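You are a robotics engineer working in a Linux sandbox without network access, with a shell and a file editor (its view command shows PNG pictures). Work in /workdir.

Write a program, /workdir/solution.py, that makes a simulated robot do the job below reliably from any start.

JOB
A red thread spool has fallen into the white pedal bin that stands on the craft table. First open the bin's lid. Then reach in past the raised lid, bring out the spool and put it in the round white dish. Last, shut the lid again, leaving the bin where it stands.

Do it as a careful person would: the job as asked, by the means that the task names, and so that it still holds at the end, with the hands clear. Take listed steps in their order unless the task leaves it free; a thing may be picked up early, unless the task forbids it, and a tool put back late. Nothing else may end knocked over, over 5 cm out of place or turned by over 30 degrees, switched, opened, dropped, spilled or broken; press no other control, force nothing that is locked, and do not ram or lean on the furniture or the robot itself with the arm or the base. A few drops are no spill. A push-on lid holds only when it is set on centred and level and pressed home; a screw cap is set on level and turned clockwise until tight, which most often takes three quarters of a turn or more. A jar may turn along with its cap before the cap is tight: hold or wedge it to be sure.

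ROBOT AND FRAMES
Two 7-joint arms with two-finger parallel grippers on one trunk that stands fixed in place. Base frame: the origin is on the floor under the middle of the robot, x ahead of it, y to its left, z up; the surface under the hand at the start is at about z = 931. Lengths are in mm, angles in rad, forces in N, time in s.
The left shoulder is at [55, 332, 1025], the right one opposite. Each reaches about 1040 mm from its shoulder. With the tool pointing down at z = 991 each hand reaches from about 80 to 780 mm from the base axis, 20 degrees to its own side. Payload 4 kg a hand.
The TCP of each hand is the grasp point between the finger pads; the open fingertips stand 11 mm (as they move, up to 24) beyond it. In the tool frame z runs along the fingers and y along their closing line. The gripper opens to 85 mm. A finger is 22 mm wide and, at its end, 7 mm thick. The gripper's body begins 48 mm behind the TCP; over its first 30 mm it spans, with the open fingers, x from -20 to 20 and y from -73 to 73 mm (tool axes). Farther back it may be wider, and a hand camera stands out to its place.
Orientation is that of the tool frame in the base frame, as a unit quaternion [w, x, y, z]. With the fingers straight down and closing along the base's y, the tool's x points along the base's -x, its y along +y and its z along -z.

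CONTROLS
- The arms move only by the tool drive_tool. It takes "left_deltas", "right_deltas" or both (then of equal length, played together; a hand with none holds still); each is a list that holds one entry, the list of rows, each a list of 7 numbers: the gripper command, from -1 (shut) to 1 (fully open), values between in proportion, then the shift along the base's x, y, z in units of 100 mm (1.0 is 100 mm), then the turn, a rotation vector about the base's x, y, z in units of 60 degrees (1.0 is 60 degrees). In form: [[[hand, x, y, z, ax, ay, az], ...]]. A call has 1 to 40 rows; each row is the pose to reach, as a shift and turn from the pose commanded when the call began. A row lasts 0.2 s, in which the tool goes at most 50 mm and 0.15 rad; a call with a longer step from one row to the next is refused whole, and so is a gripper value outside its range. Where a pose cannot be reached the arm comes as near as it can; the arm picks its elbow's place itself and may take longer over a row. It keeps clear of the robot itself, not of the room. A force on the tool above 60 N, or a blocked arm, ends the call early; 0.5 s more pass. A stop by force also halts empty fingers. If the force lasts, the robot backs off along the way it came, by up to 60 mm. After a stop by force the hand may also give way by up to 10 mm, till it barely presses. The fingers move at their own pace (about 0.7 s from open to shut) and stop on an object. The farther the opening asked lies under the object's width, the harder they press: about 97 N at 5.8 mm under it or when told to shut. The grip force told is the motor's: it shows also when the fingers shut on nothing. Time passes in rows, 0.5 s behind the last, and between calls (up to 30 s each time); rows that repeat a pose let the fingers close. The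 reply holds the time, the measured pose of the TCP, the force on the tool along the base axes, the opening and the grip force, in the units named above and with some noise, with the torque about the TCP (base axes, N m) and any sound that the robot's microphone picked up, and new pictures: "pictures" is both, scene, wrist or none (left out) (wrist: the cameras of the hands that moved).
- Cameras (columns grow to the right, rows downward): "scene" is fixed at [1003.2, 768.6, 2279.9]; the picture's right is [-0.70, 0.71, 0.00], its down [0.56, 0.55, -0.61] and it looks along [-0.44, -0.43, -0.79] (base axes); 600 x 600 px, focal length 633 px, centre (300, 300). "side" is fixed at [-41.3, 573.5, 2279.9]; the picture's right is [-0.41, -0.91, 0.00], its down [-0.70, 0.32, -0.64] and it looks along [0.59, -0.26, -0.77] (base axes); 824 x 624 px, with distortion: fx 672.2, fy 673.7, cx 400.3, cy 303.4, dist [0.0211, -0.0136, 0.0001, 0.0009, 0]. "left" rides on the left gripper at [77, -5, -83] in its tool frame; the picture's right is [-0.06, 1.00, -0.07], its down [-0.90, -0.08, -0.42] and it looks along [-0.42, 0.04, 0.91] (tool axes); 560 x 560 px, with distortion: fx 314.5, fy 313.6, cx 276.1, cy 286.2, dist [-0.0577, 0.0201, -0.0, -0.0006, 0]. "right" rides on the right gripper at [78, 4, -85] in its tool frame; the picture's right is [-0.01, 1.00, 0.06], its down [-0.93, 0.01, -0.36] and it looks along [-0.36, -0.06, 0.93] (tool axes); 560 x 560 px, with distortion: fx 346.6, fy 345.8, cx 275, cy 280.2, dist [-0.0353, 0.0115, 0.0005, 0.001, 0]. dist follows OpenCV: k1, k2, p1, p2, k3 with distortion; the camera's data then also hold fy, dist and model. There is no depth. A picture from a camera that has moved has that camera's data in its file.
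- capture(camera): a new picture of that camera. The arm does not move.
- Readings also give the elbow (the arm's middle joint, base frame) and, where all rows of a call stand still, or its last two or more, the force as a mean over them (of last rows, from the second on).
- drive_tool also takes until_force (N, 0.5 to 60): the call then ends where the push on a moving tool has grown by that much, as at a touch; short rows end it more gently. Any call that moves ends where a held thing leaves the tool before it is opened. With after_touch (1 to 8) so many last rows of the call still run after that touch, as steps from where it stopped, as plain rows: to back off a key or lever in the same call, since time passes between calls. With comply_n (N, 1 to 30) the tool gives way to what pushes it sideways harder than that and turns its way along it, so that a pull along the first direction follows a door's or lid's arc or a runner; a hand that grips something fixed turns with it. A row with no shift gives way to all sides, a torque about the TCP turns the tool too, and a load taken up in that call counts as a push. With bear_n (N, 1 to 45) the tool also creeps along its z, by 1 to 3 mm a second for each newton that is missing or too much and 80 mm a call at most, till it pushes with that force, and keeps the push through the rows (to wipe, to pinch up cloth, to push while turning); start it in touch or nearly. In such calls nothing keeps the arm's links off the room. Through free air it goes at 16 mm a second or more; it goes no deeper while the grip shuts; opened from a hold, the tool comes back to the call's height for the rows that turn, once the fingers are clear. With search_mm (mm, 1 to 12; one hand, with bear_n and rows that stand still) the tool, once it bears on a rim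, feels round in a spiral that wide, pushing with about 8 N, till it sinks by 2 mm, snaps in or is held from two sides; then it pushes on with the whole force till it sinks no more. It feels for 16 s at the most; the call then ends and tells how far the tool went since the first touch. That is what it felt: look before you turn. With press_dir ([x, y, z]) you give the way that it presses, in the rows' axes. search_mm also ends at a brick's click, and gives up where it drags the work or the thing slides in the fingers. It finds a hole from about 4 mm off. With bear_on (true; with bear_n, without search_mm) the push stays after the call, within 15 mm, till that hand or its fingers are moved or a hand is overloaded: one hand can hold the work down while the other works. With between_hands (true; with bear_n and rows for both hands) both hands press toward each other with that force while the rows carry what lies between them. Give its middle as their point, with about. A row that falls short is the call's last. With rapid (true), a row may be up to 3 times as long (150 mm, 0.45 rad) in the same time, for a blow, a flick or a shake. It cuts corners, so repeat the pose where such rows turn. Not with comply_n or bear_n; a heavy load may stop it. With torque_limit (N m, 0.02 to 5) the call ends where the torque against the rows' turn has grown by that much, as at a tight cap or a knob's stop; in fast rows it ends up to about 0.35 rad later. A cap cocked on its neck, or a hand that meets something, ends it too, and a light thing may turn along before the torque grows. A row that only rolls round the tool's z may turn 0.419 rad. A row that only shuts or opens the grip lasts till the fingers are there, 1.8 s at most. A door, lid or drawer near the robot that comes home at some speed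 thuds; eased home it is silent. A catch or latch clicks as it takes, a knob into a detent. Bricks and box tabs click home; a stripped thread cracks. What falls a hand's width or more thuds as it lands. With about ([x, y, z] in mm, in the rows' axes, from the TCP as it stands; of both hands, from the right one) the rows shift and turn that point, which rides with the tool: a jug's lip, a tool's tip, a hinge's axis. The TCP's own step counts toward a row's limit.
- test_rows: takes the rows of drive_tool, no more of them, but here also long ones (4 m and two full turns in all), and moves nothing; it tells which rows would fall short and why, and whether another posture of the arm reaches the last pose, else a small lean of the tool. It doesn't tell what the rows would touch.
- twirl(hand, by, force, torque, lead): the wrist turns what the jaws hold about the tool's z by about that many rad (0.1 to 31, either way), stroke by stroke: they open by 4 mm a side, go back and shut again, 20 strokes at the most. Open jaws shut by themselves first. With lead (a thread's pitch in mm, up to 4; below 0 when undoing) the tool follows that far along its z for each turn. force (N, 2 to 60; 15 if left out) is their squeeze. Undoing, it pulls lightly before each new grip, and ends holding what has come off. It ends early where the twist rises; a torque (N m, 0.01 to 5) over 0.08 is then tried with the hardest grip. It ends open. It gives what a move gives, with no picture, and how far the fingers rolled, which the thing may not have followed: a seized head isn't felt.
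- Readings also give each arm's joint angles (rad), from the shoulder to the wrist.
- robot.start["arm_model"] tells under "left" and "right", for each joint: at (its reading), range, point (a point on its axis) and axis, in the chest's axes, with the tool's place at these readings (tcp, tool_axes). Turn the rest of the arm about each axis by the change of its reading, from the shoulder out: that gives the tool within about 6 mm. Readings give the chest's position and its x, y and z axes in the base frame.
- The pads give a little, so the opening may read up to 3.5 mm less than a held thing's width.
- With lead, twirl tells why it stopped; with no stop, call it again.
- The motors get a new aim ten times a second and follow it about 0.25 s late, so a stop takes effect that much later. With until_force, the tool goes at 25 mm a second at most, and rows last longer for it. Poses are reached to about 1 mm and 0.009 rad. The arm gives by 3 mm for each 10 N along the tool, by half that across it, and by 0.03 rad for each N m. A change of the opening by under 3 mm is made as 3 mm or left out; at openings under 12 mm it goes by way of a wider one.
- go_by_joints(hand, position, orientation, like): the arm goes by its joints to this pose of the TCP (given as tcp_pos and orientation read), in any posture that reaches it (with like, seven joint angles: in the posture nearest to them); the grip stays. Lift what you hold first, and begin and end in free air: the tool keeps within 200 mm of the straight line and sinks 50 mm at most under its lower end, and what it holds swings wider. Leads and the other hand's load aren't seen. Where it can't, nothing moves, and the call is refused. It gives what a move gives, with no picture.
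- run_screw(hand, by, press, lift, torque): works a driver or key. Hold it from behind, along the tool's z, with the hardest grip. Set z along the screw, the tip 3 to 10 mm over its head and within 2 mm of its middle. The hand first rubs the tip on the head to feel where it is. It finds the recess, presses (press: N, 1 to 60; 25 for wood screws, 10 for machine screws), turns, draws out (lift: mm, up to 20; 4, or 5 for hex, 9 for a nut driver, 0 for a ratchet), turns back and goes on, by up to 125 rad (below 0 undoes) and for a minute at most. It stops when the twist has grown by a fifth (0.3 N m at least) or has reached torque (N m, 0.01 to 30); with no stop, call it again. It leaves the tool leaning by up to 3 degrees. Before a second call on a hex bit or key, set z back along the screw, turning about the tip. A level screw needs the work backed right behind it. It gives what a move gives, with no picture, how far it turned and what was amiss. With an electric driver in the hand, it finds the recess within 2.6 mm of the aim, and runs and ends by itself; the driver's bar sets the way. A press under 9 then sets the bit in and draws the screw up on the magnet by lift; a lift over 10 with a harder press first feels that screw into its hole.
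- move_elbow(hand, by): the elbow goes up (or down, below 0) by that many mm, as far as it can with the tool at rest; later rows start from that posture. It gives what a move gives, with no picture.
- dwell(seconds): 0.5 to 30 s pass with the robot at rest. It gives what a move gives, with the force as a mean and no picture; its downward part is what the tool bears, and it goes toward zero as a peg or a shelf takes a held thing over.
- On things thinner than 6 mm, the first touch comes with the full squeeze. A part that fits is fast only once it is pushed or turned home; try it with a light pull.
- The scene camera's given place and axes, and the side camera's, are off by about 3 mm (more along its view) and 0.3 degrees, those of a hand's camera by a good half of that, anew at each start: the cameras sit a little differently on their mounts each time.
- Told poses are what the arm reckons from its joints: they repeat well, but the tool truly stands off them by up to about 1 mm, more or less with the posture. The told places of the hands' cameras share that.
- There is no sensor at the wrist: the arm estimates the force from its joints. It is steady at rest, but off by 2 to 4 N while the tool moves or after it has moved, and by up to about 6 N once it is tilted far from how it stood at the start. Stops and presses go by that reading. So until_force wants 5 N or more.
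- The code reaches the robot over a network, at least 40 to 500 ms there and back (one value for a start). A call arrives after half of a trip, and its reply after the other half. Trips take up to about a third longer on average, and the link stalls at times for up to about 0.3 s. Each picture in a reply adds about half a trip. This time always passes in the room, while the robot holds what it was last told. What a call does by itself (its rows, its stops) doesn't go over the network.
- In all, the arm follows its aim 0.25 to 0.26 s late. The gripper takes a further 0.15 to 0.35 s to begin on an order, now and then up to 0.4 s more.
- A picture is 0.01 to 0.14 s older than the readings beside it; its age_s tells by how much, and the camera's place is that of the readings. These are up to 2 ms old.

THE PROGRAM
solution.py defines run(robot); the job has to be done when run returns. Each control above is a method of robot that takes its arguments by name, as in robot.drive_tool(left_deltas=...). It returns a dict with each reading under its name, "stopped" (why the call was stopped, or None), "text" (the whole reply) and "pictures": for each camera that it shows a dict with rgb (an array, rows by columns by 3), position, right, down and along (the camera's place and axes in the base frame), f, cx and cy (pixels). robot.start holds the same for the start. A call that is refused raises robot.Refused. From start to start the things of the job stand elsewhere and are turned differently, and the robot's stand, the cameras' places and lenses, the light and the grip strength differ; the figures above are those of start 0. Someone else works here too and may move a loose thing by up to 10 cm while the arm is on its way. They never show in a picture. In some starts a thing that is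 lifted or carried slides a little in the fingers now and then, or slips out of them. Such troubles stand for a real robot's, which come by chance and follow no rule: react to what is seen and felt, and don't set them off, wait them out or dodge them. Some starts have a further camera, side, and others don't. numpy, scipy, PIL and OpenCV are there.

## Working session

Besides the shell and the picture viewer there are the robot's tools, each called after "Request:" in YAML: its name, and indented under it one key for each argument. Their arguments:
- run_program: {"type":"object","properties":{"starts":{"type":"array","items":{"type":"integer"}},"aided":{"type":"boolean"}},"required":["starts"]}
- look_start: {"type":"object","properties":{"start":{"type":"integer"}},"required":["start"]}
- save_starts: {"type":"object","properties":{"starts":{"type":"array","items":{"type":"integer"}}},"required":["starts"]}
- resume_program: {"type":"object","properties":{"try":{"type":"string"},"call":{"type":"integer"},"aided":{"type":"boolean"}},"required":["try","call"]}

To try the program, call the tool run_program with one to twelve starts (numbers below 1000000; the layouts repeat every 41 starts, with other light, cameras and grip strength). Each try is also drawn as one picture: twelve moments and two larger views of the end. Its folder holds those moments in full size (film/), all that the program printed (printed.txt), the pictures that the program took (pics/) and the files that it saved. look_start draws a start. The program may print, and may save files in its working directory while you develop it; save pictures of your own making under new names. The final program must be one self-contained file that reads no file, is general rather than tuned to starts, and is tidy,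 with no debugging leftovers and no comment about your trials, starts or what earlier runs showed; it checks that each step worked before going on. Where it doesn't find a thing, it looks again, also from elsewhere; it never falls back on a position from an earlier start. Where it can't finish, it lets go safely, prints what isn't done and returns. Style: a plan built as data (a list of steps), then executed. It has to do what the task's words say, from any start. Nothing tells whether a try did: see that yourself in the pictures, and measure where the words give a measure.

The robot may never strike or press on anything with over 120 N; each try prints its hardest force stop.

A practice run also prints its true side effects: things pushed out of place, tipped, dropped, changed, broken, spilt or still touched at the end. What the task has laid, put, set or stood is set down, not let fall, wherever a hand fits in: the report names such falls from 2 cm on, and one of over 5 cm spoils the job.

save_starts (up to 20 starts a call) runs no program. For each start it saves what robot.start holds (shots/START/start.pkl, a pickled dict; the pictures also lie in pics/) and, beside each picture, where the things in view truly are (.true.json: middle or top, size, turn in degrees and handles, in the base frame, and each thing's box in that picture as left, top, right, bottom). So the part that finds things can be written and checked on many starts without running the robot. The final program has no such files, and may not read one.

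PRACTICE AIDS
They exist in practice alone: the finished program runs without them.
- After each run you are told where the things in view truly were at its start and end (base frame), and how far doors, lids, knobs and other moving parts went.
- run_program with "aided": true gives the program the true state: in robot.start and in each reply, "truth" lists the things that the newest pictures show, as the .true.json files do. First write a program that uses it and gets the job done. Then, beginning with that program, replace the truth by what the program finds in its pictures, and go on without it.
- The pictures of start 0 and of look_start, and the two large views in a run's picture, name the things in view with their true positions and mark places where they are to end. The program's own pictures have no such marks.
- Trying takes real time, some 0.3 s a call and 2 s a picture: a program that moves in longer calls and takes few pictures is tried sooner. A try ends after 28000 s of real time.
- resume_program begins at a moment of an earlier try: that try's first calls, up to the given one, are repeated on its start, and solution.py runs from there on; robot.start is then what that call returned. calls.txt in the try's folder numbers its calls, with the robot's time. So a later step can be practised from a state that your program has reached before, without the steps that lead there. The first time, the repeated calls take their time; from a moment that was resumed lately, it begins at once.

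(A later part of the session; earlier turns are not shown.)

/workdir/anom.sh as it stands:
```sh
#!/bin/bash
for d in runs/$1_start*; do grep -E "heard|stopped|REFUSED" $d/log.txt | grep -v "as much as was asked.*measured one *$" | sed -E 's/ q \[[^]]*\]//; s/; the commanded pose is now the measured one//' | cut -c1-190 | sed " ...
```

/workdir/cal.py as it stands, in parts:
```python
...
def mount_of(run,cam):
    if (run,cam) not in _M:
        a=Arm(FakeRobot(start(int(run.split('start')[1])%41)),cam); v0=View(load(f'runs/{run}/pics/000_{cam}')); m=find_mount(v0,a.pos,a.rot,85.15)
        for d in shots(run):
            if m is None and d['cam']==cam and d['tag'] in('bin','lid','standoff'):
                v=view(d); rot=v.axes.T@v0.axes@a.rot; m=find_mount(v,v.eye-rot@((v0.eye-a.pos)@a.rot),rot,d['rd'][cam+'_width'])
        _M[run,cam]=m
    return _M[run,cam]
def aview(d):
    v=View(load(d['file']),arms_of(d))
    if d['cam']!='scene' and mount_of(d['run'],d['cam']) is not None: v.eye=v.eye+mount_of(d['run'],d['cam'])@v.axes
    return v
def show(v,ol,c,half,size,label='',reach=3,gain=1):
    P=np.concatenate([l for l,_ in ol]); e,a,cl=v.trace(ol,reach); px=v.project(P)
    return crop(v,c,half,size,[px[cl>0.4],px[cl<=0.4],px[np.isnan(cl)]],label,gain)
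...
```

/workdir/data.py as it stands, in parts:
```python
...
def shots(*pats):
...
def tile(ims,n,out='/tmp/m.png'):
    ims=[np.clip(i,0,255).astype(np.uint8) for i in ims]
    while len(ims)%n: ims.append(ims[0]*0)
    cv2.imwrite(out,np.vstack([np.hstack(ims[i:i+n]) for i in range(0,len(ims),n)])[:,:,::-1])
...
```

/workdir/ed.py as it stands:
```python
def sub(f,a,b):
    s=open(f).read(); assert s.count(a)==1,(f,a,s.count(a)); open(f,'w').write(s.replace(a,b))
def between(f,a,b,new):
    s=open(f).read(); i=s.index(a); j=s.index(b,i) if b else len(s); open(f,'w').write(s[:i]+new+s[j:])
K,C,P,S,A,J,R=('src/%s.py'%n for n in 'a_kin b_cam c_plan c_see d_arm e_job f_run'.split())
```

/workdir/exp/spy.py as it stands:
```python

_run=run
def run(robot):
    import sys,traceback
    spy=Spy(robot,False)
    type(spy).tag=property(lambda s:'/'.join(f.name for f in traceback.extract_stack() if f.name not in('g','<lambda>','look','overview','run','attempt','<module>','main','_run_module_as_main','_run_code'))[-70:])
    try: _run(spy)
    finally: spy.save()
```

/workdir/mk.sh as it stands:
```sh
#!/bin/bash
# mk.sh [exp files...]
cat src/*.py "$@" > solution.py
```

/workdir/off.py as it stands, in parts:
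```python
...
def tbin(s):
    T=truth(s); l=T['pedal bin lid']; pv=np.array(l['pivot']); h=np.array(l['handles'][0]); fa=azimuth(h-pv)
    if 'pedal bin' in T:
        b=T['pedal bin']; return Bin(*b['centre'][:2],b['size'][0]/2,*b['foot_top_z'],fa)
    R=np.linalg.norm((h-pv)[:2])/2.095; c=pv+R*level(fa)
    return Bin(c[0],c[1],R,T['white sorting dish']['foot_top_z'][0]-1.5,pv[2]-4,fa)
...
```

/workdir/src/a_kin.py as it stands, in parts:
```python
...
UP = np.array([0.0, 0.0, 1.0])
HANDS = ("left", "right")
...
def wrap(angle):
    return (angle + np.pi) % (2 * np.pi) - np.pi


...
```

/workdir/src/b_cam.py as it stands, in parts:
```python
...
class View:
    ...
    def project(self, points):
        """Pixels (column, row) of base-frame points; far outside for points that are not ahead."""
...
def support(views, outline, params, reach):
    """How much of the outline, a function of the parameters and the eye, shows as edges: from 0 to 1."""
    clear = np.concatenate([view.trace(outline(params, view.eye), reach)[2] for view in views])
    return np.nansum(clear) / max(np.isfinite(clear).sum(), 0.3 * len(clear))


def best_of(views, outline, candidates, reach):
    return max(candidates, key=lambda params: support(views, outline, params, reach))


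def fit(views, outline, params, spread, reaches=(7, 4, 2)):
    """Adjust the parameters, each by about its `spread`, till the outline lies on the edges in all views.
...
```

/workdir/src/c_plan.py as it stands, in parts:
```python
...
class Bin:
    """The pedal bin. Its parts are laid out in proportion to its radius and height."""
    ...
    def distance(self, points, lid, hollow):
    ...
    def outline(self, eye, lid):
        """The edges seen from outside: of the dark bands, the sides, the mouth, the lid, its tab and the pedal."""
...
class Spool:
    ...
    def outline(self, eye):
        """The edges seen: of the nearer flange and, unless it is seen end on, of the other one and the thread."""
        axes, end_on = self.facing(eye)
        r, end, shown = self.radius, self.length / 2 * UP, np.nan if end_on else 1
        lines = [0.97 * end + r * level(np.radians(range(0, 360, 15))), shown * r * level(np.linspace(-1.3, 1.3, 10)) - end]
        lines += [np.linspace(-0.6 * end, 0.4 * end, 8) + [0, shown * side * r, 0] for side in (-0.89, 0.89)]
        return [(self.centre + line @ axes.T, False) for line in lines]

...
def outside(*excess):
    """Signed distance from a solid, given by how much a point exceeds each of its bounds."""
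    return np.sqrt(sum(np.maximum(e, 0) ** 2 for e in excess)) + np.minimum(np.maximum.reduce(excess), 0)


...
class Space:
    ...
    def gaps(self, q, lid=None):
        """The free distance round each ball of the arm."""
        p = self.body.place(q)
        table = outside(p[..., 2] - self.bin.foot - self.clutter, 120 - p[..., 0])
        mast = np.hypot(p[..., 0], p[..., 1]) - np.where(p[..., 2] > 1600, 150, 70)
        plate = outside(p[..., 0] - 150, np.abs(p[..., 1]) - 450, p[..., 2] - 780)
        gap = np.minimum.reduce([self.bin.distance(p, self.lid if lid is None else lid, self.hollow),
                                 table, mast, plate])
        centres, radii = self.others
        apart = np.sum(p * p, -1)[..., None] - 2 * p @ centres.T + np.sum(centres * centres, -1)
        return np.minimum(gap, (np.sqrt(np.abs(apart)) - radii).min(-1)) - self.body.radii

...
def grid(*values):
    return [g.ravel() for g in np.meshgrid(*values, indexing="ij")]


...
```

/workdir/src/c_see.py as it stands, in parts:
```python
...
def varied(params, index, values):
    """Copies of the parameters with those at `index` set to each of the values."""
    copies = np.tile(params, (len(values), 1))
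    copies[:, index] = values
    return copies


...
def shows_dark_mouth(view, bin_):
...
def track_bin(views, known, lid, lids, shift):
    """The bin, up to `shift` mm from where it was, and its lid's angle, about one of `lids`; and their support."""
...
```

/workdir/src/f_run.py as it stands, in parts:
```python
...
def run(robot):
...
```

```bash
cd /workdir && python - <<'E'
from ed import *
sub(P,'''        gap = np.minimum.reduce([self.bin.distance(p, self.lid if lid is None else lid, self.hollow),
                                 table, mast, plate])
''','''        own = p - self.chain.shoulder
        shoulder = outside(np.hypot(own[..., 0], own[..., 1]) - 75, own[..., 2] - 70)
        gap = np.minimum.reduce([self.bin.distance(p, self.lid if lid is None else lid, self.hollow),
                                 table, mast, plate, shoulder])
''')
E
sed -i 's/grep -v "as much as was asked.\*measured one \*\$"/grep -v "drive . 15 .*as much as was asked[^[]*$"/' anom.sh; ./anom.sh 028 | wc -l; ./mk.sh exp/common.py exp/spy.py && python -c "import solution" && echo ok
```

```text
11
ok
```

Request:
run_program:
  starts: [56,57,58,60,61,62,64,65,66,68,69,70]

```text
start 56: the program ran to its end; ended at 182 s after 68 calls; force stops 0; side effects: none; picture: runs/029_start56/film.png
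truly, at the start (base frame, mm): pedal bin lid middle [559.0, 374.0, 1156.0], turned to -0.0 degrees (shut 0.0, open 94.0); white sorting dish middle [886.0, 253.0, 828.0], turned 39.0 degrees; pedal bin middle [559.0, 375.0, 975.0], turned -34.0 degrees; pedal middle [471.0, 246.0, 848.0], turned to 0.0 degrees (shut 0.0, open 6.0)
truly, at the end (base frame, mm): pedal bin lid middle [559.0, 374.0, 1156.0], turned to -0.0 degrees (shut 0.0, open 94.0); thread spool middle [871.0, 251.0, 828.0], turned -68.0 degrees; white sorting dish middle [885.0, 253.0, 828.0], turned 39.0 degrees; pedal bin middle [559.0, 375.0, 975.0], turned -34.0 degrees; pedal middle [471.0, 246.0, 848.0], turned to 0.0 degrees (shut 0.0, open 6.0)
truly, parts that move: pedal bin lid turns from 0 (shut) to 94 (open) degrees: -0 at the start, -0 to 94 on the way, -0 at the end; pedal turns from 0 (shut) to 6 (open) degrees: 0 at the start, 0 to 0.5 on the way, 0 at the end
The job is done.

start 57: the program ran to its end; ended at 182 s after 70 calls; force stops 0; side effects: none; picture: runs/029_start57/film.png
truly, at the start (base frame, mm): pedal bin lid middle [380.0, 656.0, 1332.0], turned to -0.0 degrees (shut 0.0, open 94.0); white sorting dish middle [832.0, 361.0, 956.0], turned -80.0 degrees; pedal bin middle [380.0, 657.0, 1125.0], turned -23.0 degrees; pedal middle [317.0, 510.0, 980.0], turned to -0.0 degrees (shut 0.0, open 6.0); hello stamp middle [557.0, -241.0, 951.0], turned -88.0 degrees; brown powdered gift tag middle [578.0, -300.0, 938.0], turned -83.0 degrees; grey powdered gift tag middle [587.0, -353.0, 938.0], turned -87.0 degrees; thanks stamp middle [619.0, -225.0, 951.0], turned -81.0 degrees; watercolour card middle [721.0, -314.0, 938.0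], turned -85.0 degrees; heat tool switch middle [695.0, -530.0, 984.0], turned to -12.0 degrees (shut -12.0, open 12.0); black ink pad lid middle [717.0, -205.0, 953.0], turned -96.0 degrees; black ink pad middle [717.0, -205.0, 947.0], turned -96.0 degrees; black fine-liner pen middle [470.0, 905.0, 943.0], turned -106.0 degrees; embossing heat tool middle [715.0, -528.0, 962.0], turned -175.0 degrees
truly, at the end (base frame, mm): pedal bin lid middle [381.0, 657.0, 1332.0], turned to -0.0 degrees (shut 0.0, open 94.0); thread spool middle [843.0, 363.0, 964.0], turned -133.0 degrees; white sorting dish middle [832.0, 361.0, 956.0], turned -80.0 degrees; pedal bin middle [381.0, 658.0, 1125.0], turned -24.0 degrees; pedal middle [317.0, 511.0, 980.0], turned to -0.0 degrees (shut 0.0, open 6.0); hello stamp middle [557.0, -241.0, 951.0], turned -88.0 degrees
truly, parts that move: pedal bin lid turns from 0 (shut) to 94 (open) degrees: -0 at the start, -0 to 94 on the way, -0 at the end; pedal turns from 0 (shut) to 6 (open) degrees: -0 at the start, -0 to -0 on the way, -0 at the end; heat tool switch turns from -12 (shut) to 12 (open) degrees: -12 at the start, -12 to -12 on the way, -12 at the end
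The job is done.

start 58: the program ran to its end; ended at 178 s after 72 calls; force stops 0; side effects: none; picture: runs/029_start58/film.png
truly, at the start (base frame, mm): pedal bin lid middle [603.0, 409.0, 1260.0], turned to -0.0 degrees (shut 0.0, open 94.0); white sorting dish middle [899.0, 223.0, 893.0], turned 63.0 degrees; pedal middle [532.0, 287.0, 918.0], turned to -0.0 degrees (shut 0.0, open 6.0); pedal bin middle [604.0, 409.0, 1059.0], turned -30.0 degrees; hello stamp middle [714.0, -423.0, 888.0], turned -91.0 degrees
truly, at the end (base frame, mm): pedal bin lid middle [603.0, 409.0, 1260.0], turned to -0.0 degrees (shut 0.0, open 94.0); thread spool middle [911.0, 224.0, 901.0], turned 153.0 degrees; white sorting dish middle [899.0, 223.0, 893.0], turned 63.0 degrees; pedal bin middle [604.0, 409.0, 1059.0], turned -30.0 degrees
truly, parts that move: pedal bin lid turns from 0 (shut) to 94 (open) degrees: -0 at the start, -0 to 94 on the way, -0 at the end; pedal turns from 0 (shut) to 6 (open) degrees: -0 at the start, -0 to -0 on the way, -0 at the end
The job is done.

start 60: the program ran to its end; ended at 240 s after 93 calls; force stops 0; side effects: none; picture: runs/029_start60/film.png
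truly, at the start (base frame, mm): pedal bin lid middle [633.0, 281.0, 1313.0], turned to -0.0 degrees (shut 0.0, open 94.0); white sorting dish middle [1001.0, -109.0, 971.0], turned -15.0 degrees; pedal middle [528.0, 182.0, 989.0], turned to -0.0 degrees (shut 0.0, open 6.0); pedal bin middle [634.0, 282.0, 1122.0], turned -47.0 degrees; black fine-liner pen middle [768.0, 448.0, 955.0], turned -135.0 degrees
truly, at the end (base frame, mm): pedal bin lid middle [633.0, 281.0, 1313.0], turned to -0.0 degrees (shut 0.0, open 94.0); thread spool middle [991.0, -112.0, 972.0], turned -77.0 degrees; white sorting dish middle [1001.0, -109.0, 971.0], turned -15.0 degrees; pedal bin middle [634.0, 282.0, 1122.0], turned -47.0 degrees; pedal middle [528.0, 182.0, 989.0], turned to -0.0 degrees (shut 0.0, open 6.0)
truly, parts that move: pedal bin lid turns from 0 (shut) to 94 (open) degrees: -0 at the start, -0 to 91.7 on the way, -0 at the end; pedal turns from 0 (shut) to 6 (open) degrees: -0 at the start, -0 to -0 on the way, -0 at the end; tweezers arm turns from 3 (shut) to 0 (open) degrees: 2.6 at the start, 2.6 to 2.6 on the way, 2.6 at the end
The job is done.

start 61: the program ran to its end; ended at 188 s after 72 calls; force stops 0; side effects: none; picture: runs/029_start61/film.png
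truly, at the start (base frame, mm): pedal bin lid middle [560.0, 486.0, 1324.0], turned to -0.0 degrees (shut 0.0, open 94.0); white sorting dish middle [813.0, 266.0, 948.0], turned 46.0 degrees; hello stamp middle [584.0, -427.0, 943.0], turned -98.0 degrees; brown powdered gift tag middle [595.0, -488.0, 930.0], turned -93.0 degrees; thanks stamp middle [647.0, -422.0, 943.0], turned -91.0 degrees; grey powdered gift tag middle [596.0, -542.0, 930.0], turned -97.0 degrees; black ink pad lid middle [746.0, -418.0, 946.0], turned -106.0 degrees; pedal middle [445.0, 369.0, 972.0], turned to 0.0 degrees (shut 0.0, open 6.0); black ink pad middle [746.0, -418.0, 939.0], turned -106.0 degrees; pedal bin middle [560.0, 487.0, 1117.0], turned -44.0 degrees; clear piercing ruler middle [751.0, -227.0, 934.0], turned -169.0 degrees; foam-taped card layer middle [750.0, -216.0, 932.0], turned -98.0 degrees
truly, at the end (base frame, mm): pedal bin lid middle [560.0, 486.0, 1324.0], turned to -0.0 degrees (shut 0.0, open 94.0); thread spool middle [821.0, 269.0, 956.0], turned -117.0 degrees; white sorting dish middle [814.0, 266.0, 948.0], turned 47.0 degrees; pedal middle [445.0, 370.0, 972.0], turned to 0.0 degrees (shut 0.0, open 6.0); pedal bin middle [561.0, 487.0, 1117.0], turned -45.0 degrees
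truly, parts that move: pedal bin lid turns from 0 (shut) to 94 (open) degrees: -0 at the start, -0 to 94 on the way, -0 at the end; pedal turns from 0 (shut) to 6 (open) degrees: 0 at the start, 0 to 0.3 on the way, 0 at the end
The job is done.

start 62: the program ran to its end; ended at 286 s after 104 calls; force stops 0; side effects: none; picture: runs/029_start62/film.png
truly, at the start (base frame, mm): pedal bin lid middle [517.0, 510.0, 1378.0], turned to -0.0 degrees (shut 0.0, open 94.0); white sorting dish middle [902.0, 181.0, 990.0], turned 18.0 degrees; hello stamp middle [610.0, -385.0, 984.0], turned -94.0 degrees; brown powdered gift tag middle [624.0, -445.0, 971.0], turned -89.0 degrees; thanks stamp middle [672.0, -375.0, 984.0], turned -87.0 degrees; grey powdered gift tag middle [628.0, -497.0, 971.0], turned -93.0 degrees; pedal bin middle [517.0, 511.0, 1165.0], turned -14.0 degrees; black ink pad lid middle [770.0, -365.0, 989.0], turned -102.0 degrees; black ink pad middle [770.0, -365.0, 982.0], turned -102.0 degrees; pedal middle [481.0, 361.0, 1015.0], turned to -0.0 degrees (shut 0.0, open 6.0); watercolour card middle [763.0, -473.0, 972.0], turned -91.0 degrees; clear piercing ruler middle [763.0, -175.0, 976.0], turned -165.0 degrees
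truly, at the end (base frame, mm): pedal bin lid middle [512.0, 512.0, 1378.0], turned to -0.0 degrees (shut 0.0, open 94.0); thread spool middle [889.0, 181.0, 991.0], turned -85.0 degrees; white sorting dish middle [903.0, 180.0, 990.0], turned 18.0 degrees; pedal bin middle [512.0, 513.0, 1165.0], turned -18.0 degrees; pedal middle [465.0, 366.0, 1015.0], turned to -0.0 degrees (shut 0.0, open 6.0)
truly, parts that move: pedal bin lid turns from 0 (shut) to 94 (open) degrees: -0 at the start, -0 to 94 on the way, -0 at the end; pedal turns from 0 (shut) to 6 (open) degrees: -0 at the start, -0 to -0 on the way, -0 at the end
The job is done.

start 64: the program ran to its end; ended at 193 s after 74 calls; force stops 0; side effects: none; picture: runs/029_start64/film.png
truly, at the start (base frame, mm): pedal bin lid middle [564.0, 371.0, 1197.0], turned to -0.0 degrees (shut 0.0, open 94.0); white sorting dish middle [893.0, 165.0, 871.0], turned -177.0 degrees; pedal middle [443.0, 263.0, 889.0], turned to -0.0 degrees (shut 0.0, open 6.0); pedal bin middle [565.0, 372.0, 1016.0], turned -48.0 degrees; hello stamp middle [620.0, -546.0, 865.0], turned -96.0 degrees
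truly, at the end (base frame, mm): pedal bin lid middle [564.0, 371.0, 1197.0], turned to -0.0 degrees (shut 0.0, open 94.0); thread spool middle [879.0, 173.0, 872.0], turned -84.0 degrees; white sorting dish middle [890.0, 164.0, 871.0], turned -176.0 degrees; pedal bin middle [565.0, 372.0, 1016.0], turned -48.0 degrees; pedal middle [443.0, 263.0, 889.0], turned to 0.0 degrees (shut 0.0, open 6.0)
truly, parts that move: pedal bin lid turns from 0 (shut) to 94 (open) degrees: -0 at the start, -0 to 94 on the way, -0 at the end; pedal turns from 0 (shut) to 6 (open) degrees: -0 at the start, -0 to -0 on the way, 0 at the end
The job is done.

start 65: the program ran to its end; ended at 258 s after 96 calls; force stops 0; side effects: none; picture: runs/029_start65/film.png
truly, at the start (base frame, mm): pedal bin lid middle [525.0, 640.0, 1363.0], turned to -0.0 degrees (shut 0.0, open 94.0); white sorting dish middle [917.0, 242.0, 991.0], turned 158.0 degrees; hello stamp middle [552.0, -296.0, 985.0], turned -97.0 degrees; brown powdered gift tag middle [564.0, -358.0, 972.0], turned -92.0 degrees; grey powdered gift tag middle [565.0, -412.0, 972.0], turned -96.0 degrees; thanks stamp middle [616.0, -290.0, 985.0], turned -90.0 degrees; pedal middle [427.0, 508.0, 1014.0], turned to -0.0 degrees (shut 0.0, open 6.0); pedal bin middle [526.0, 641.0, 1157.0], turned -37.0 degrees; watercolour card middle [704.0, -395.0, 972.0], turned -94.0 degrees; black ink pad lid middle [717.0, -285.0, 989.0], turned -105.0 degrees; black ink pad middle [717.0, -285.0, 982.0], turned -105.0 degrees; embossing heat tool middle [665.0, -605.0, 996.0], turned 176.0 degrees
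truly, at the end (base frame, mm): pedal bin lid middle [524.0, 644.0, 1363.0], turned to -0.0 degrees (shut 0.0, open 94.0); thread spool middle [904.0, 241.0, 991.0], turned -87.0 degrees; white sorting dish middle [917.0, 241.0, 991.0], turned 158.0 degrees; pedal middle [431.0, 507.0, 1014.0], turned to -0.0 degrees (shut 0.0, open 6.0); pedal bin middle [524.0, 645.0, 1157.0], turned -34.0 degrees
truly, parts that move: pedal bin lid turns from 0 (shut) to 94 (open) degrees: -0 at the start, -0 to 94 on the way, -0 at the end; pedal turns from 0 (shut) to 6 (open) degrees: -0 at the start, -0 to -0 on the way, -0 at the end
The job is done.

start 66: the program ran to its end; ended at 203 s after 70 calls; force stops 0; side effects: none; picture: runs/029_start66/film.png
truly, at the start (base frame, mm): pedal bin lid middle [679.0, 313.0, 1090.0], turned to -0.0 degrees (shut 0.0, open 94.0); white sorting dish middle [934.0, 82.0, 788.0], turned -143.0 degrees; pedal middle [586.0, 195.0, 805.0], turned to 0.0 degrees (shut 0.0, open 6.0); pedal bin middle [679.0, 313.0, 922.0], turned -38.0 degrees
truly, at the end (base frame, mm): pedal bin lid middle [679.0, 313.0, 1090.0], turned to -0.0 degrees (shut 0.0, open 94.0); thread spool middle [944.0, 79.0, 795.0], turned -105.0 degrees; white sorting dish middle [933.0, 81.0, 788.0], turned -143.0 degrees
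truly, parts that move: pedal bin lid turns from 0 (shut) to 94 (open) degrees: -0 at the start, -0 to 94 on the way, -0 at the end; pedal turns from 0 (shut) to 6 (open) degrees: 0 at the start, 0 to 0.6 on the way, 0 at the end
The job is done.

start 68: the program ran to its end; ended at 242 s after 96 calls; force stops 0; side effects: none; picture: runs/029_start68/film.png
truly, at the start (base frame, mm): pedal bin lid middle [635.0, 333.0, 1086.0], turned to -0.0 degrees (shut 0.0, open 94.0); white sorting dish middle [897.0, 203.0, 793.0], turned 141.0 degrees; pedal middle [550.0, 225.0, 809.0], turned to -0.0 degrees (shut 0.0, open 6.0); pedal bin middle [636.0, 334.0, 924.0], turned -38.0 degrees
truly, at the end (base frame, mm): pedal bin lid middle [634.0, 333.0, 1086.0], turned to -0.0 degrees (shut 0.0, open 94.0); thread spool middle [883.0, 205.0, 793.0], turned -99.0 degrees; white sorting dish middle [897.0, 203.0, 793.0], turned 141.0 degrees
truly, parts that move: pedal bin lid turns from 0 (shut) to 94 (open) degrees: -0 at the start, -0 to 91.7 on the way, -0 at the end; pedal turns from 0 (shut) to 6 (open) degrees: -0 at the start, -0 to -0 on the way, -0 at the end
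shut the lid: the bin does not stay in its place
The job is done.

start 69: the program ran to its end; ended at 167 s after 65 calls; force stops 0; side effects: none; picture: runs/029_start69/film.png
truly, at the start (base frame, mm): pedal bin lid middle [606.0, 444.0, 1122.0], turned to -0.0 degrees (shut 0.0, open 94.0); white sorting dish middle [911.0, 238.0, 796.0], turned 112.0 degrees; pedal middle [516.0, 343.0, 817.0], turned to -0.0 degrees (shut 0.0, open 6.0); pedal bin middle [607.0, 444.0, 943.0], turned -42.0 degrees
truly, at the end (base frame, mm): pedal bin lid middle [606.0, 444.0, 1122.0], turned to -0.0 degrees (shut 0.0, open 94.0); thread spool middle [916.0, 236.0, 803.0], turned -121.0 degrees; white sorting dish middle [911.0, 238.0, 796.0], turned 112.0 degrees; pedal middle [516.0, 343.0, 817.0], turned to -0.0 degrees (shut 0.0, open 6.0)
truly, parts that move: pedal bin lid turns from 0 (shut) to 94 (open) degrees: -0 at the start, -0 to 94 on the way, -0 at the end; pedal turns from 0 (shut) to 6 (open) degrees: -0 at the start, -0 to -0 on the way, -0 at the end
The job is done.

start 70: the program ran to its end; ended at 187 s after 67 calls; force stops 0; side effects: none; picture: runs/029_start70/film.png
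truly, at the start (base frame, mm): pedal bin lid middle [557.0, 414.0, 1114.0], turned to -0.0 degrees (shut 0.0, open 94.0); white sorting dish middle [851.0, 257.0, 800.0], turned 49.0 degrees
truly, at the end (base frame, mm): pedal bin lid middle [557.0, 414.0, 1114.0], turned to -0.0 degrees (shut 0.0, open 94.0); thread spool middle [862.0, 257.0, 807.0], turned -96.0 degrees; white sorting dish middle [852.0, 257.0, 800.0], turned 49.0 degrees; pedal bin middle [557.0, 415.0, 941.0], turned -20.0 degrees; pedal middle [506.0, 276.0, 819.0], turned to -0.0 degrees (shut 0.0, open 6.0)
truly, parts that move: pedal bin lid turns from 0 (shut) to 94 (open) degrees: -0 at the start, -0 to 94 on the way, -0 at the end; pedal turns from 0 (shut) to 6 (open) degrees: -0 at the start, -0 to -0 on the way, -0 at the end
The job is done.
```

```bash
cd /workdir; ./anom.sh 029; sed -n 50,85p runs/029_start68/log.txt | cut -c1-150; cat cal.py | head -40
```

```text
65 go_by_joints REFUSED it found no way there; nothing moved [-1.39  0.49 -0.    0.7  -1.67  1.34 -2.08]
50 go_by l  t 139.9 [877. 208. 891.] F [-2.3, -0.9, 1.0] w 24.3 q [ 0.14  1.08 -0.01  0.68  0.01  0.9  -0.  ]  
51 capture left put_spool
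52 drive l 13 t 143.6 [888. 203. 832.] F [-1.3, 0.9, 0.6] w 24.3 q [ 0.15  1.18 -0.01  0.64  0.01  0.84  0.  ]  
53 drive l 15 t 147.4 [894. 203. 828.] F [-2.4, -0.6, 0.8] w 24.3 q [ 0.15  1.18 -0.01  0.66  0.02  0.78 -0.  ]  
54 drive l 1 t 148.7 [894. 203. 828.] F [-2.3, -0.4, 1.0] w 38.1 q [ 0.15  1.19 -0.01  0.66  0.02  0.78 -0.  ]  
55 drive l 12 t 151.8 [877. 208. 902.] F [-2.7, -1.0, -0.2] w 38.1 q [ 0.14  1.08 -0.01  0.65  0.01  0.93  0.  ]  
56 go_by l  t 155.9 [821. 166. 915.] F [-3.9, 0.3, 1.8] w 38.1 q [ 0.4   0.98  0.02  0.89  0.59  0.92 -1.02]  
57 go_by l  t 158.9 [788. 123. 935.] F [-3.8, -0.4, 0.1] w 38.1 q [ 0.56  0.94  0.    1.09  1.02  0.94 -1.74]  
58 capture left put_spool/check_dish/look_at
59 drive l 1 t 164.2 [788. 123. 935.] F [-3.7, -0.6, 0.2] w 56.1 q [ 0.56  0.94  0.    1.09  1.02  0.94 -1.74]  
60 go_by l  t 171.5 [ 707.  348. 1350.] F [-2.5, -0.8, 0.5] w 56.1 q [ 0.17  0.52 -0.02  0.42  0.45  1.56  0.39]  
61 go_by l  t 173.2 [ 681.  406. 1349.] F [-3.8, -1.7, 1.9] w 56.1 q [ 0.07  0.52 -0.03  0.38  0.44  1.65  0.65]  
62 capture scene shut_lid/swing_lid/measure_bin
63 capture right shut_lid/swing_lid/measure_bin
64 drive l 1 t 179.2 [ 681.  406. 1350.] F [-4.3, -1.7, 1.5] w 44.1 q [ 0.07  0.52 -0.03  0.38  0.44  1.65  0.65]  
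65 go_by l  t 180.8 [ 648.  368. 1356.] F [-3.6, -0.2, 0.8] w 44.1 q [0.13 0.37 0.   0.61 0.39 1.56 0.67]  
66 capture scene shut_lid/swing_lid/measure_bin
67 capture right shut_lid/swing_lid/measure_bin
68 drive l 1 t 186.9 [ 648.  368. 1356.] F [-3.2, -0.3, 1.2] w 56.1 q [0.13 0.38 0.   0.6  0.39 1.56 0.67]  
69 go_by l  t 188.3 [ 680.  405. 1349.] F [-3.7, -1.2, 1.3] w 56.1 q [0.09 0.5  0.04 0.41 0.39 1.62 0.65]  
70 capture scene shut_lid/swing_lid/measure_bin
71 capture right shut_lid/swing_lid/measure_bin
72 drive l 1 t 194.7 [ 680.  405. 1350.] F [-4.1, -1.7, 0.9] w 44.1 q [0.09 0.5  0.04 0.42 0.39 1.62 0.65]  
73 go_by l  t 196.2 [ 648.  367. 1380.] F [-3.9, -1.5, 0.8] w 44.1 q [0.14 0.36 0.01 0.58 0.4  1.54 0.65]  
74 go_by l  t 197.4 [ 644.  363. 1354.] F [-4.4, -0.8, 1.3] w 44.1 q [0.15 0.35 0.   0.66 0.4  1.52 0.67]  
75 capture scene shut_lid/swing_lid/measure_bin
76 capture right shut_lid/swing_lid/measure_bin
77 capture scene measure_bin
78 capture right measure_bin
79 drive l 1 t 204.8 [ 644.  363. 1355.] F [-3.9, -0.7, 1.9] w 56.1 q [0.15 0.35 0.   0.66 0.39 1.52 0.67]  
80 go_by l  t 206.5 [ 680.  404. 1350.] F [-4.6, -0.5, 0.8] w 56.1 q [0.09 0.5  0.04 0.42 0.39 1.62 0.65]  
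81 capture scene shut_lid/swing_lid/measure_bin
82 capture right shut_lid/swing_lid/measure_bin
83 drive l 7 t 210.4 [ 706.  423. 1311.] F [-3.9, -1.3, 1.3] w 56.1 q [0.05 0.51 0.04 0.55 0.37 1.48 0.62]  
84 drive l 35 t 218.1 [ 544.  224. 1117.] F [-3.9, -1.8, -0.6] w 56.1 q [ 0.89  0.53  0.01  1.97  1.5   1.55 -0.95]  
85 drive l 18 t 222.5 [ 543.  222. 1092.] F [-5.2, -3.3, 0.9] w 56.1 q [ 0.92  0.66  0.04  2.    1.53  1.61 -1.08]  
from data import *
K0=dict(band_r=0.975,band_z=0.027,body_r=0.965,base_r=0.965,base_z=0.07,foot_r=1.0,lid_r=0.98,lid0=-3.,lid1=0.027,lid2r=0.94,lid2=0.047,lid3=0.075,lid4=0.095,
 tab_e=1.18,tab_w0=0.30,tab_w1=0.275,tab_z0=0.,tab_z1=4.,ped_e=1.42,ped_w=0.36,ped_z=0.12,ped_z0=0.1,hin_w=0.3,hin_r=1.0,hin_z=0.1,mouth_r=0.975)
def lines(self,eye,lid,K):
    r,h=self.radius,self.height
    ahead,aside,above=(eye-self.mouth)@self.axes
    facing,half=azimuth(eye-self.mouth),np.arccos(min(r/np.hypot(ahead,aside),0.99))
    near=level(facing+half*np.linspace(-0.92,0.92,26))
    out=[(self.axis_at(self.top-K['band_z']*h)+K['band_r']*r*near,True),(self.axis_at(self.foot+K['base_z']*h)+K['base_r']*r*near[::-1],True)]
    out+=[(self.axis_at(self.foot+h*np.linspace(0.12,0.92,12))+K['body_r']*r*level(facing+side*half),False) for side in (-1,1)]
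    axes=self.lid_axes(lid); middle=self.hinge+r*axes[:,0]; e=(eye-middle)@axes
    rad=r*np.array([K['lid_r'],K['lid_r'],K['lid2r'],0.8,0.5]); up=np.array([K['lid0'],K['lid1']*h,K['lid2']*h,K['lid3']*h,K['lid4']*h])
    around=level(np.linspace(0,2*np.pi,48,endpoint=False))
    k=np.argmax((rad-(around@e)[:,None])/np.maximum(np.abs(e[2]-up),1),1)
    out.append((middle+(rad[k,None]*around+up[k,None]*UP)@axes.T,False))
    def plate(o,axes,x0,x1,w0,w1,z0,z1):
        e=(eye-o)@axes; res=[]; c=0.25*(x1-x0)
        for a,b,n,count in (((x0+c,-w0),(x1-c,-w1),(0,-1),5),((x1,c-w1),(x1,w1-c),(1,0),8),((x1-c,w1),(x0+c,w0),(0,1),5)):
            z=z0 if ((e[:2]-a)@n>0)==(e[2]>z0) else z1
            res.append((o+np.linspace([*a,z],[*b,z],count)[::1 if e[2]>z0 else -1]@axes.T,True))
        return res
    out+=plate(middle,axes,0.96*r,K['tab_e']*r,K['tab_w0']*r,K['tab_w1']*r,K['tab_z0'],K['tab_z1'])
    out+=plate(self.axis_at(self.foot),self.axes,0.98*r,K['ped_e']*r,K['ped_w']*r,K['ped_w']*r,K['ped_z0']*h,K['ped_z']*h)
    if lid>0.5: out.append((self.mouth+K['mouth_r']*r*level(facing+np.pi+(np.pi-half)*np.linspace(-1,1,30)),True))
    return out
def arms_of(d):
    S=start(d['s']%41); C=chains(S); cs=[];rs=[]
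    for h in HANDS:
        b=Body(C[h],np.array([83,0,-97.]),d['rd'][h+'_width']); cs.append(b.place(np.array(d['rd'][h+'_joint angles']))); rs.append(b.radii)
    return np.concatenate(cs),np.concatenate(rs)
_M={}
def mount_of(run,cam):
    if (run,cam) not in _M:
        a=Arm(FakeRobot(start(int(run.split('start')[1])%41)),cam); v0=View(load(f'runs/{run}/pics/000_{cam}')); m=find_mount(v0,a.pos,a.rot,85.15)
        for d in shots(run):
            if m is None and d['cam']==cam and d['tag'] in('bin','lid','standoff'):
                v=view(d); rot=v.axes.T@v0.axes@a.rot; m=find_mount(v,v.eye-rot@((v0.eye-a.pos)@a.rot),rot,d['rd'][cam+'_width'])
        _M[run,cam]=m
    return _M[run,cam]
def aview(d):
```

```bash
cd /workdir && sed -n 40,60p cal.py; cat > tm.py <<'E'
# measure_bin offline against truth
import sys
from cal import *
def groups(pat):
    sh=shots(pat); out=[]
    for d in sh:
        if d['tag'].endswith('measure_bin'):
            if d['cam']=='scene': out.append([])
            out[-1].append(d)
    return out
if __name__=='__main__':
  for pat in sys.argv[1:]:
    for g in groups(pat):
        B=tbin(g[0]['s']%41); views=[aview(d) for d in g]
        dark=any(shows_dark_mouth(v,B) for v in views[:2])
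        seen,lid,m=track_bin(views,B,1.6*dark,np.radians(range(20*dark,97,2)),0)
        e=seen.params-B.params; bad=np.hypot(*e[:2])>6 or abs(wrap(e[5]))>0.03 or m<0.6 or 2<np.degrees(lid)<88
        if bad: print(g[0]['run'],g[0]['file'][-9:-6],g[0]['tag'][:8],len(g),e[:2].round(1),'face %.1f lid %.1f m %.2f'%(np.degrees(wrap(e[5])),np.degrees(lid),m),flush=True)
E
(python tm.py '028*' > /tmp/f0 & python tm.py '029*' > /tmp/f1; wait); cat /tmp/f0 /tmp/f1
```

```text
def aview(d):
    v=View(load(d['file']),arms_of(d))
    if d['cam']!='scene' and mount_of(d['run'],d['cam']) is not None: v.eye=v.eye+mount_of(d['run'],d['cam'])@v.axes
    return v
def show(v,ol,c,half,size,label='',reach=3,gain=1):
    P=np.concatenate([l for l,_ in ol]); e,a,cl=v.trace(ol,reach); px=v.project(P)
    return crop(v,c,half,size,[px[cl>0.4],px[cl<=0.4],px[np.isnan(cl)]],label,gain)
if __name__=='__main__':
    D=shots('023*','024*'); ims=[]
    for r in ('023_start1','024_start16'):
        b=[d for d in D if d['run']==r]
        for d in [b[i] for i in (0,1,2,5,6,7,8)]+[b[-5]]:
            v=aview(d); B,l=sbin(d); m=B.mouth+(60 if l>1 else -100)*UP
            ims.append(show(v,lines(B,v.eye,l,K0),np.clip(v.project(m),150,450),min(300,v.focal[0]*300/np.linalg.norm(v.eye-m)),480,r+d['tag']))
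    tile(ims,4)

def calibrate(items,K,sig,reaches=(7,5,3,2,2,2),doubt=1.0):
    """items: (view, fn(K)->outline)"""
    K=dict(K); K1=dict(K); names=list(sig); S=np.array([sig[n] for n in names]); sh=np.zeros((len(items),3))
    for reach in reaches:
        x0=np.array([K[n]-K1[n] for n in names])/S; H=2*np.eye(len(names)); g=2*x0; keep=[]; tot=[]
028_start54 097 restore_ 2 [4.6 0.2] face 3.0 lid 93.9 m 0.74
028_start54 107 shut_lid 3 [ 5.5 -0.2] face 3.1 lid 94.0 m 0.74
028_start54 116 shut_lid 3 [4.9 0.7] face 3.5 lid 0.1 m 0.75
028_start54 122 withdraw 3 [5.4 0.8] face 3.2 lid 0.0 m 0.77
029_start62 105 restore_ 2 [-2.7  0.7] face -4.5 lid 94.0 m 0.82
029_start62 110 shut_lid 3 [-3.   0.7] face -4.2 lid 94.0 m 0.80
029_start62 119 shut_lid 3 [-5.   1.6] face -4.3 lid 0.4 m 0.72
029_start62 126 withdraw 3 [-5.8  2.5] face -4.1 lid 0.4 m 0.79
029_start65 094 restore_ 2 [-4.   1.6] face 2.1 lid 94.0 m 0.77
029_start65 104 shut_lid 3 [-2.1  1.6] face 2.4 lid 94.0 m 0.75
029_start65 113 shut_lid 3 [-2.3  3.4] face 2.0 lid 0.1 m 0.71
029_start65 118 withdraw 3 [-2.5  3.5] face 2.2 lid 0.1 m 0.73
029_start66 033 open_lid 2 [6.2 1.7] face 0.7 lid 93.6 m 0.72
029_start68 031 open_lid 2 [ 3.7 -3.8] face -3.2 lid 76.7 m 0.62
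029_start70 022 open_lid 3 [0.3 3.2] face -7.6 lid 0.0 m 0.65
```

```bash
cd /workdir && cat > /tmp/v.py <<'E'
import sys; sys.path.insert(0,'/workdir')
from tm import *
ims=[]
for pat,k in (('029_start68',1),('029_start68',2),('029_start70',0)):
    g=groups(pat)[k]; B=tbin(g[0]['s']%41); views=[aview(d) for d in g]
    dark=any(shows_dark_mouth(v,B) for v in views[:2])
    seen,lid,m=track_bin(views,B,1.6*dark,np.radians(range(20*dark,97,2)),0)
    print(pat,k,seen.params-B.params,np.degrees(lid),m,[mount_of(g[0]['run'],h) for h in HANDS])
    if dark: print([round(support(views,bin_outline,np.append(B.params,np.radians(a)),6),2) for a in range(70,97,2)])
    else: print([round(support(views,bin_outline,np.append(B.params,0)+np.radians(a)*np.eye(7)[5],6),3) for a in range(-15,16,3)])
    for v in views:
        mm=B.mouth+(60 if dark else -100)*UP
        ims.append(show(v,seen.outline(v.eye,lid),np.clip(v.project(mm),100,500),min(300,v.focal[0]*300/np.linalg.norm(v.eye-mm)),400,pat))
tile(ims,4)
E
python /tmp/v.py
```

```text
029_start68 1 [ 3.66 -3.75  0.    0.    0.   -0.06] 76.67000084177218 0.6191165327077448 [array([ 1.72, -0.77, -1.29]), array([-0.27,  0.43,  0.32])]
[np.float64(0.53), np.float64(0.54), np.float64(0.54), np.float64(0.55), np.float64(0.56), np.float64(0.57), np.float64(0.57), np.float64(0.58), np.float64(0.59), np.float64(0.61), np.float64(0.61), np.float64(0.6), np.float64(0.58), np.float64(0.57)]
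029_start68 2 [ 3.28 -1.82  0.    0.    0.    0.01] 91.27925741706694 0.6314825949912675 [array([ 1.72, -0.77, -1.29]), array([-0.27,  0.43,  0.32])]
[np.float64(0.54), np.float64(0.55), np.float64(0.56), np.float64(0.57), np.float64(0.59), np.float64(0.59), np.float64(0.61), np.float64(0.61), np.float64(0.62), np.float64(0.63), np.float64(0.63), np.float64(0.61), np.float64(0.59), np.float64(0.58)]
029_start70 0 [ 0.29  3.22  0.    0.    0.   -0.13] 0.0 0.6493904200236962 [None, array([-2.1 , -0.41, -0.78])]
[np.float64(0.652), np.float64(0.656), np.float64(0.651), np.float64(0.654), np.float64(0.656), np.float64(0.657), np.float64(0.652), np.float64(0.647), np.float64(0.653), np.float64(0.648), np.float64(0.651)]
```

View /tmp/m.png

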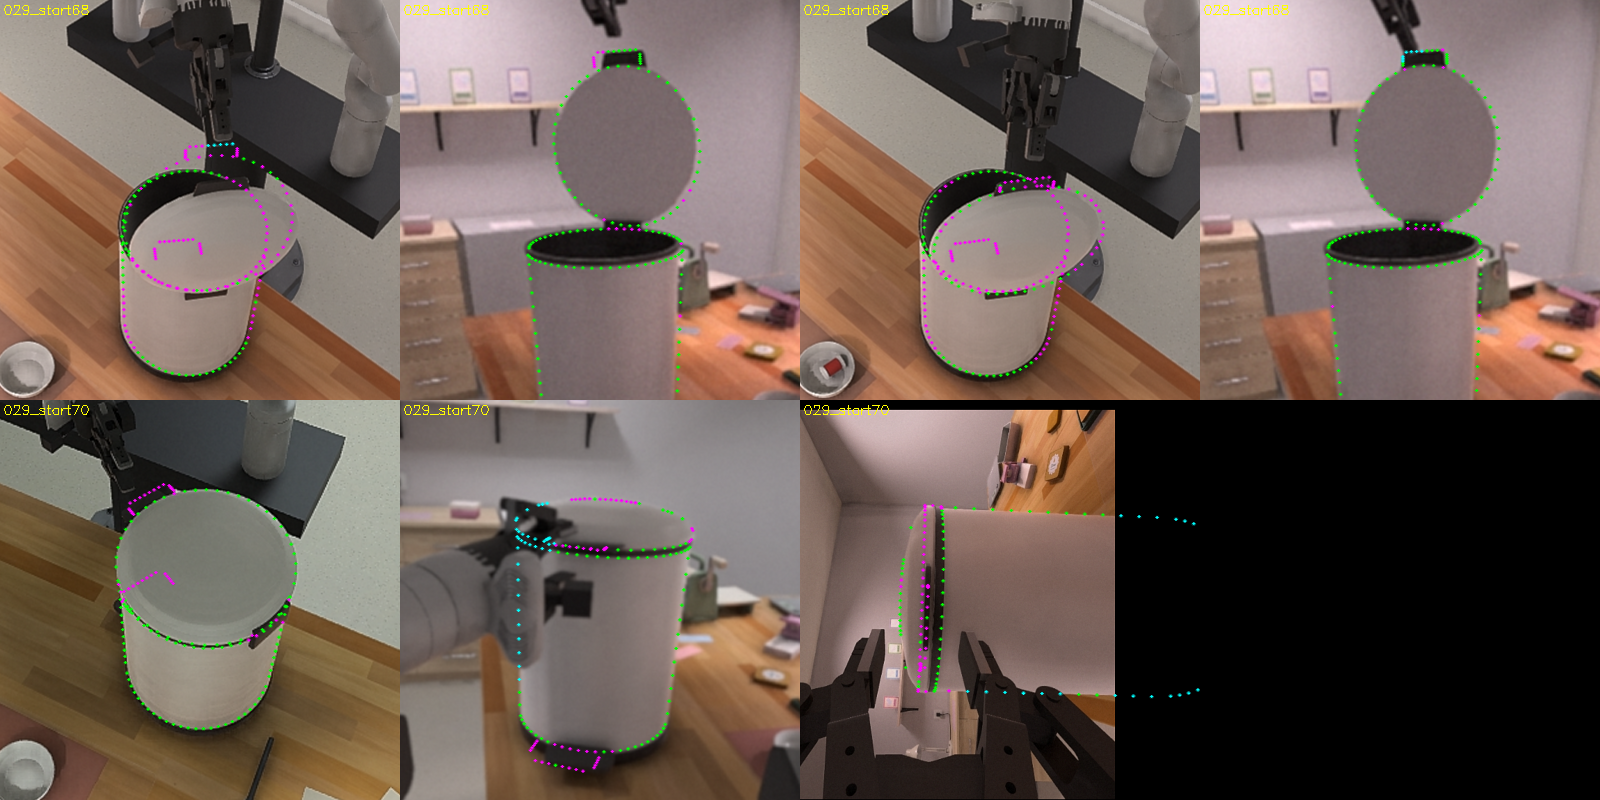

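```bash
cd /workdir && python - <<'E'
from ed import *
between(S,'def track_bin(','def floor_outline','''def find_offset(view, bin_):
    """How far a fixed camera is from its told place, by where it shows the shut bin."""
    return fit([view], lambda offset, eye: [(line - offset, dark) for line, dark in bin_.outline(eye, 0)],
               np.zeros(3), [25, 25, 25])


def track_lid(views, known, lid):
    """The bin where it was, with its lid at about this angle: their parameters."""
    return fit(views, bin_outline, np.append(known.params, lid), [0, 0, 0, 0, 0, 0, 0.03], (5, 3))


def track_bin(views, params, lids, shift):
    """The bin up to `shift` mm from where it was, with its lid at about one of these angles: their parameters."""
    for extent, step in ((shift, 16), (8, 8)):
        offsets = np.column_stack(grid(*[np.arange(-extent, extent + 1, step)] * 2))
        params = best_of(views, bin_outline, varied(params, slice(2), params[:2] + offsets), 7)
        params = best_of(views, bin_outline, varied(params, 6, lids), 6)
        params = best_of(views, bin_outline, varied(params, 5, params[5] + np.radians(range(-15, 16, 3))), 6)
    return fit(views, bin_outline, params, [10, 10, 0, 0, 0, 0.1, 0.05])


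''')
E
cat > tm.py <<'E'
# measure_bin offline against truth
import sys
from cal import *
def groups(pat):
    sh=shots(pat); out=[]
    for d in sh:
        if d['tag'].endswith('measure_bin'):
            if d['cam']=='scene': out.append([])
            out[-1].append(d)
    return out
_B={}
def surveyed(run):
    if run not in _B:
        vs=[aview(d) for d in shots(run) if d['tag'].startswith('find_bin')]
        T=tbin(int(run.split('start')[1])%41)
        B=Bin(*fit(vs,bin_outline,np.append(T.params,0),[10,10,4,10,10,0.1,0])[:6]); _B[run]=B,find_offset(vs[0],B)
    return _B[run]
if __name__=='__main__':
  for pat in sys.argv[1:]:
    for g in groups(pat):
        B,off=surveyed(g[0]['run']); views=[aview(d) for d in g]; views[0].eye+=off
        dark=any(shows_dark_mouth(v,B) for v in views[:2])
        a=track_lid(views,B,1.606*dark); b=track_bin(views,a,np.radians(range(20*dark,97,2)),0)
        e=b-a; m=[support(views,bin_outline,p,r) for r in (3,5) for p in (a,b)]
        print(g[0]['run'],g[0]['file'][-9:-6],g[0]['tag'][:8],len(g),'%.1f %.1f face %.1f lid %.1f %.1f m3 %.2f %+.3f m5 %.2f %+.3f'%(*e[:2],np.degrees(wrap(e[5])),*np.degrees([a[6],b[6]]),m[0],m[1]-m[0],m[2],m[3]-m[2]),off.round(),flush=True)
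E
(python tm.py '028*' > /tmp/f0 & python tm.py '029*' > /tmp/f1; wait); cat /tmp/f0 /tmp/f1 > /tmp/f; wc -l /tmp/f; sort -g -k14 -r /tmp/f | head -24; echo; awk '($8>1.7||$8<-1.7||$5*$5+$6*$6>60)' /tmp/f | grep -v -E "start(54|62|65)"; echo; sort -g -k13 /tmp/f | head -4;  awk '$10>45{print $10}' /tmp/f | sort -n | sed -n '1,3p;$p' | xargs;  awk '$10<45{print $10}' /tmp/f | sort -n | sed -n '1p;$p' | xargs
```

```text
127 /tmp/f
029_start62 126 withdraw 3 -5.1 2.1 face -4.3 lid 0.5 0.5 m3 0.48 +0.314 m5 0.62 +0.207 [ 1.  2. -3.]
029_start62 119 shut_lid 3 -5.8 2.5 face -4.6 lid 0.4 0.4 m3 0.46 +0.235 m5 0.60 +0.145 [ 1.  2. -3.]
029_start65 104 shut_lid 3 -2.2 3.1 face 2.7 lid 92.5 94.4 m3 0.50 +0.234 m5 0.60 +0.165 [ 2.  5. -3.]
029_start62 110 shut_lid 3 -4.3 0.2 face -4.1 lid 92.1 94.5 m3 0.52 +0.226 m5 0.63 +0.166 [ 1.  2. -3.]
029_start62 105 restore_ 2 -3.0 1.3 face -4.5 lid 93.3 94.6 m3 0.60 +0.188 m5 0.73 +0.104 [ 1.  2. -3.]
028_start54 122 withdraw 3 4.4 -0.8 face 3.4 lid -0.2 -0.3 m3 0.53 +0.188 m5 0.66 +0.123 [ 1.  1. -2.]
029_start65 094 restore_ 2 -1.8 3.5 face 2.6 lid 94.0 94.5 m3 0.57 +0.175 m5 0.69 +0.086 [ 2.  5. -3.]
028_start54 107 shut_lid 3 4.8 -1.7 face 3.2 lid 91.9 94.0 m3 0.53 +0.160 m5 0.61 +0.121 [ 1.  1. -2.]
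028_start54 116 shut_lid 3 3.9 -0.6 face 3.7 lid 0.0 0.1 m3 0.54 +0.124 m5 0.66 +0.067 [ 1.  1. -2.]
028_start48 071 shut_lid 3 -0.1 -0.5 face 0.1 lid 92.1 94.2 m3 0.59 +0.121 m5 0.65 +0.116 [-1.  4. -3.]
028_start54 097 restore_ 2 4.4 -1.2 face 3.2 lid 92.1 94.0 m3 0.58 +0.112 m5 0.66 +0.068 [ 1.  1. -2.]
029_start61 032 open_lid 3 -1.0 -1.4 face 0.3 lid 91.7 94.1 m3 0.71 +0.109 m5 0.75 +0.105 [-3.  5.  3.]
029_start65 118 withdraw 3 -0.9 4.4 face 2.4 lid 0.1 0.1 m3 0.61 +0.094 m5 0.70 +0.050 [ 2.  5. -3.]
028_start52 080 shut_lid 3 0.3 0.6 face 0.2 lid 92.6 93.8 m3 0.53 +0.071 m5 0.61 +0.068 [-1.  3. -0.]
028_start52 031 open_lid 2 2.7 -0.5 face 0.2 lid 92.7 93.7 m3 0.57 +0.053 m5 0.65 +0.031 [-1.  3. -0.]
029_start65 113 shut_lid 3 -0.9 3.9 face 2.4 lid 0.1 0.1 m3 0.62 +0.045 m5 0.69 +0.033 [ 2.  5. -3.]
029_start62 033 open_lid 2 1.4 -1.1 face -0.4 lid 92.6 94.6 m3 0.75 +0.039 m5 0.79 +0.036 [ 1.  2. -3.]
028_start42 084 shut_lid 3 0.2 -1.8 face -0.1 lid 93.3 94.3 m3 0.57 +0.037 m5 0.64 +0.039 [ 4. -2. -5.]
028_start50 078 shut_lid 3 1.1 -0.7 face 0.2 lid -0.4 -0.4 m3 0.66 +0.023 m5 0.72 +0.009 [-1.  5.  2.]
028_start46 076 shut_lid 2 -0.4 1.6 face 0.2 lid 91.3 91.3 m3 0.67 +0.018 m5 0.73 +0.012 [-0. -4. -5.]
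029_start70 077 shut_lid 3 -0.1 3.0 face -0.5 lid -0.3 -0.2 m3 0.49 +0.016 m5 0.61 +0.019 [ 1. -4. -6.]
028_start43 071 shut_lid 3 0.7 0.0 face -0.6 lid 93.6 94.2 m3 0.71 +0.016 m5 0.76 +0.014 [4. 8. 2.]
029_start70 032 open_lid 2 -0.8 1.6 face -0.5 lid 93.2 93.4 m3 0.62 +0.015 m5 0.69 +0.005 [ 1. -4. -6.]
029_start70 070 shut_lid 2 -0.6 1.8 face -0.5 lid 93.2 93.4 m3 0.63 +0.014 m5 0.69 +0.005 [ 1. -4. -6.]

029_start58 081 shut_lid 3 -0.0 -0.2 face 1.8 lid 0.4 0.6 m3 0.65 +0.006 m5 0.71 -0.012 [ 1. -0. -4.]
029_start70 022 open_lid 3 -0.6 3.3 face -8.0 lid -0.2 -0.2 m3 0.50 +0.008 m5 0.61 +0.035 [ 1. -4. -6.]

029_start62 119 shut_lid 3 -5.8 2.5 face -4.6 lid 0.4 0.4 m3 0.46 +0.235 m5 0.60 +0.145 [ 1.  2. -3.]
029_start62 126 withdraw 3 -5.1 2.1 face -4.3 lid 0.5 0.5 m3 0.48 +0.314 m5 0.62 +0.207 [ 1.  2. -3.]
029_start70 077 shut_lid 3 -0.1 3.0 face -0.5 lid -0.3 -0.2 m3 0.49 +0.016 m5 0.61 +0.019 [ 1. -4. -6.]
029_start65 104 shut_lid 3 -2.2 3.1 face 2.7 lid 92.5 94.4 m3 0.50 +0.234 m5 0.60 +0.165 [ 2.  5. -3.]
91.2 91.2 91.3 94.3
-0.5 0.5
```

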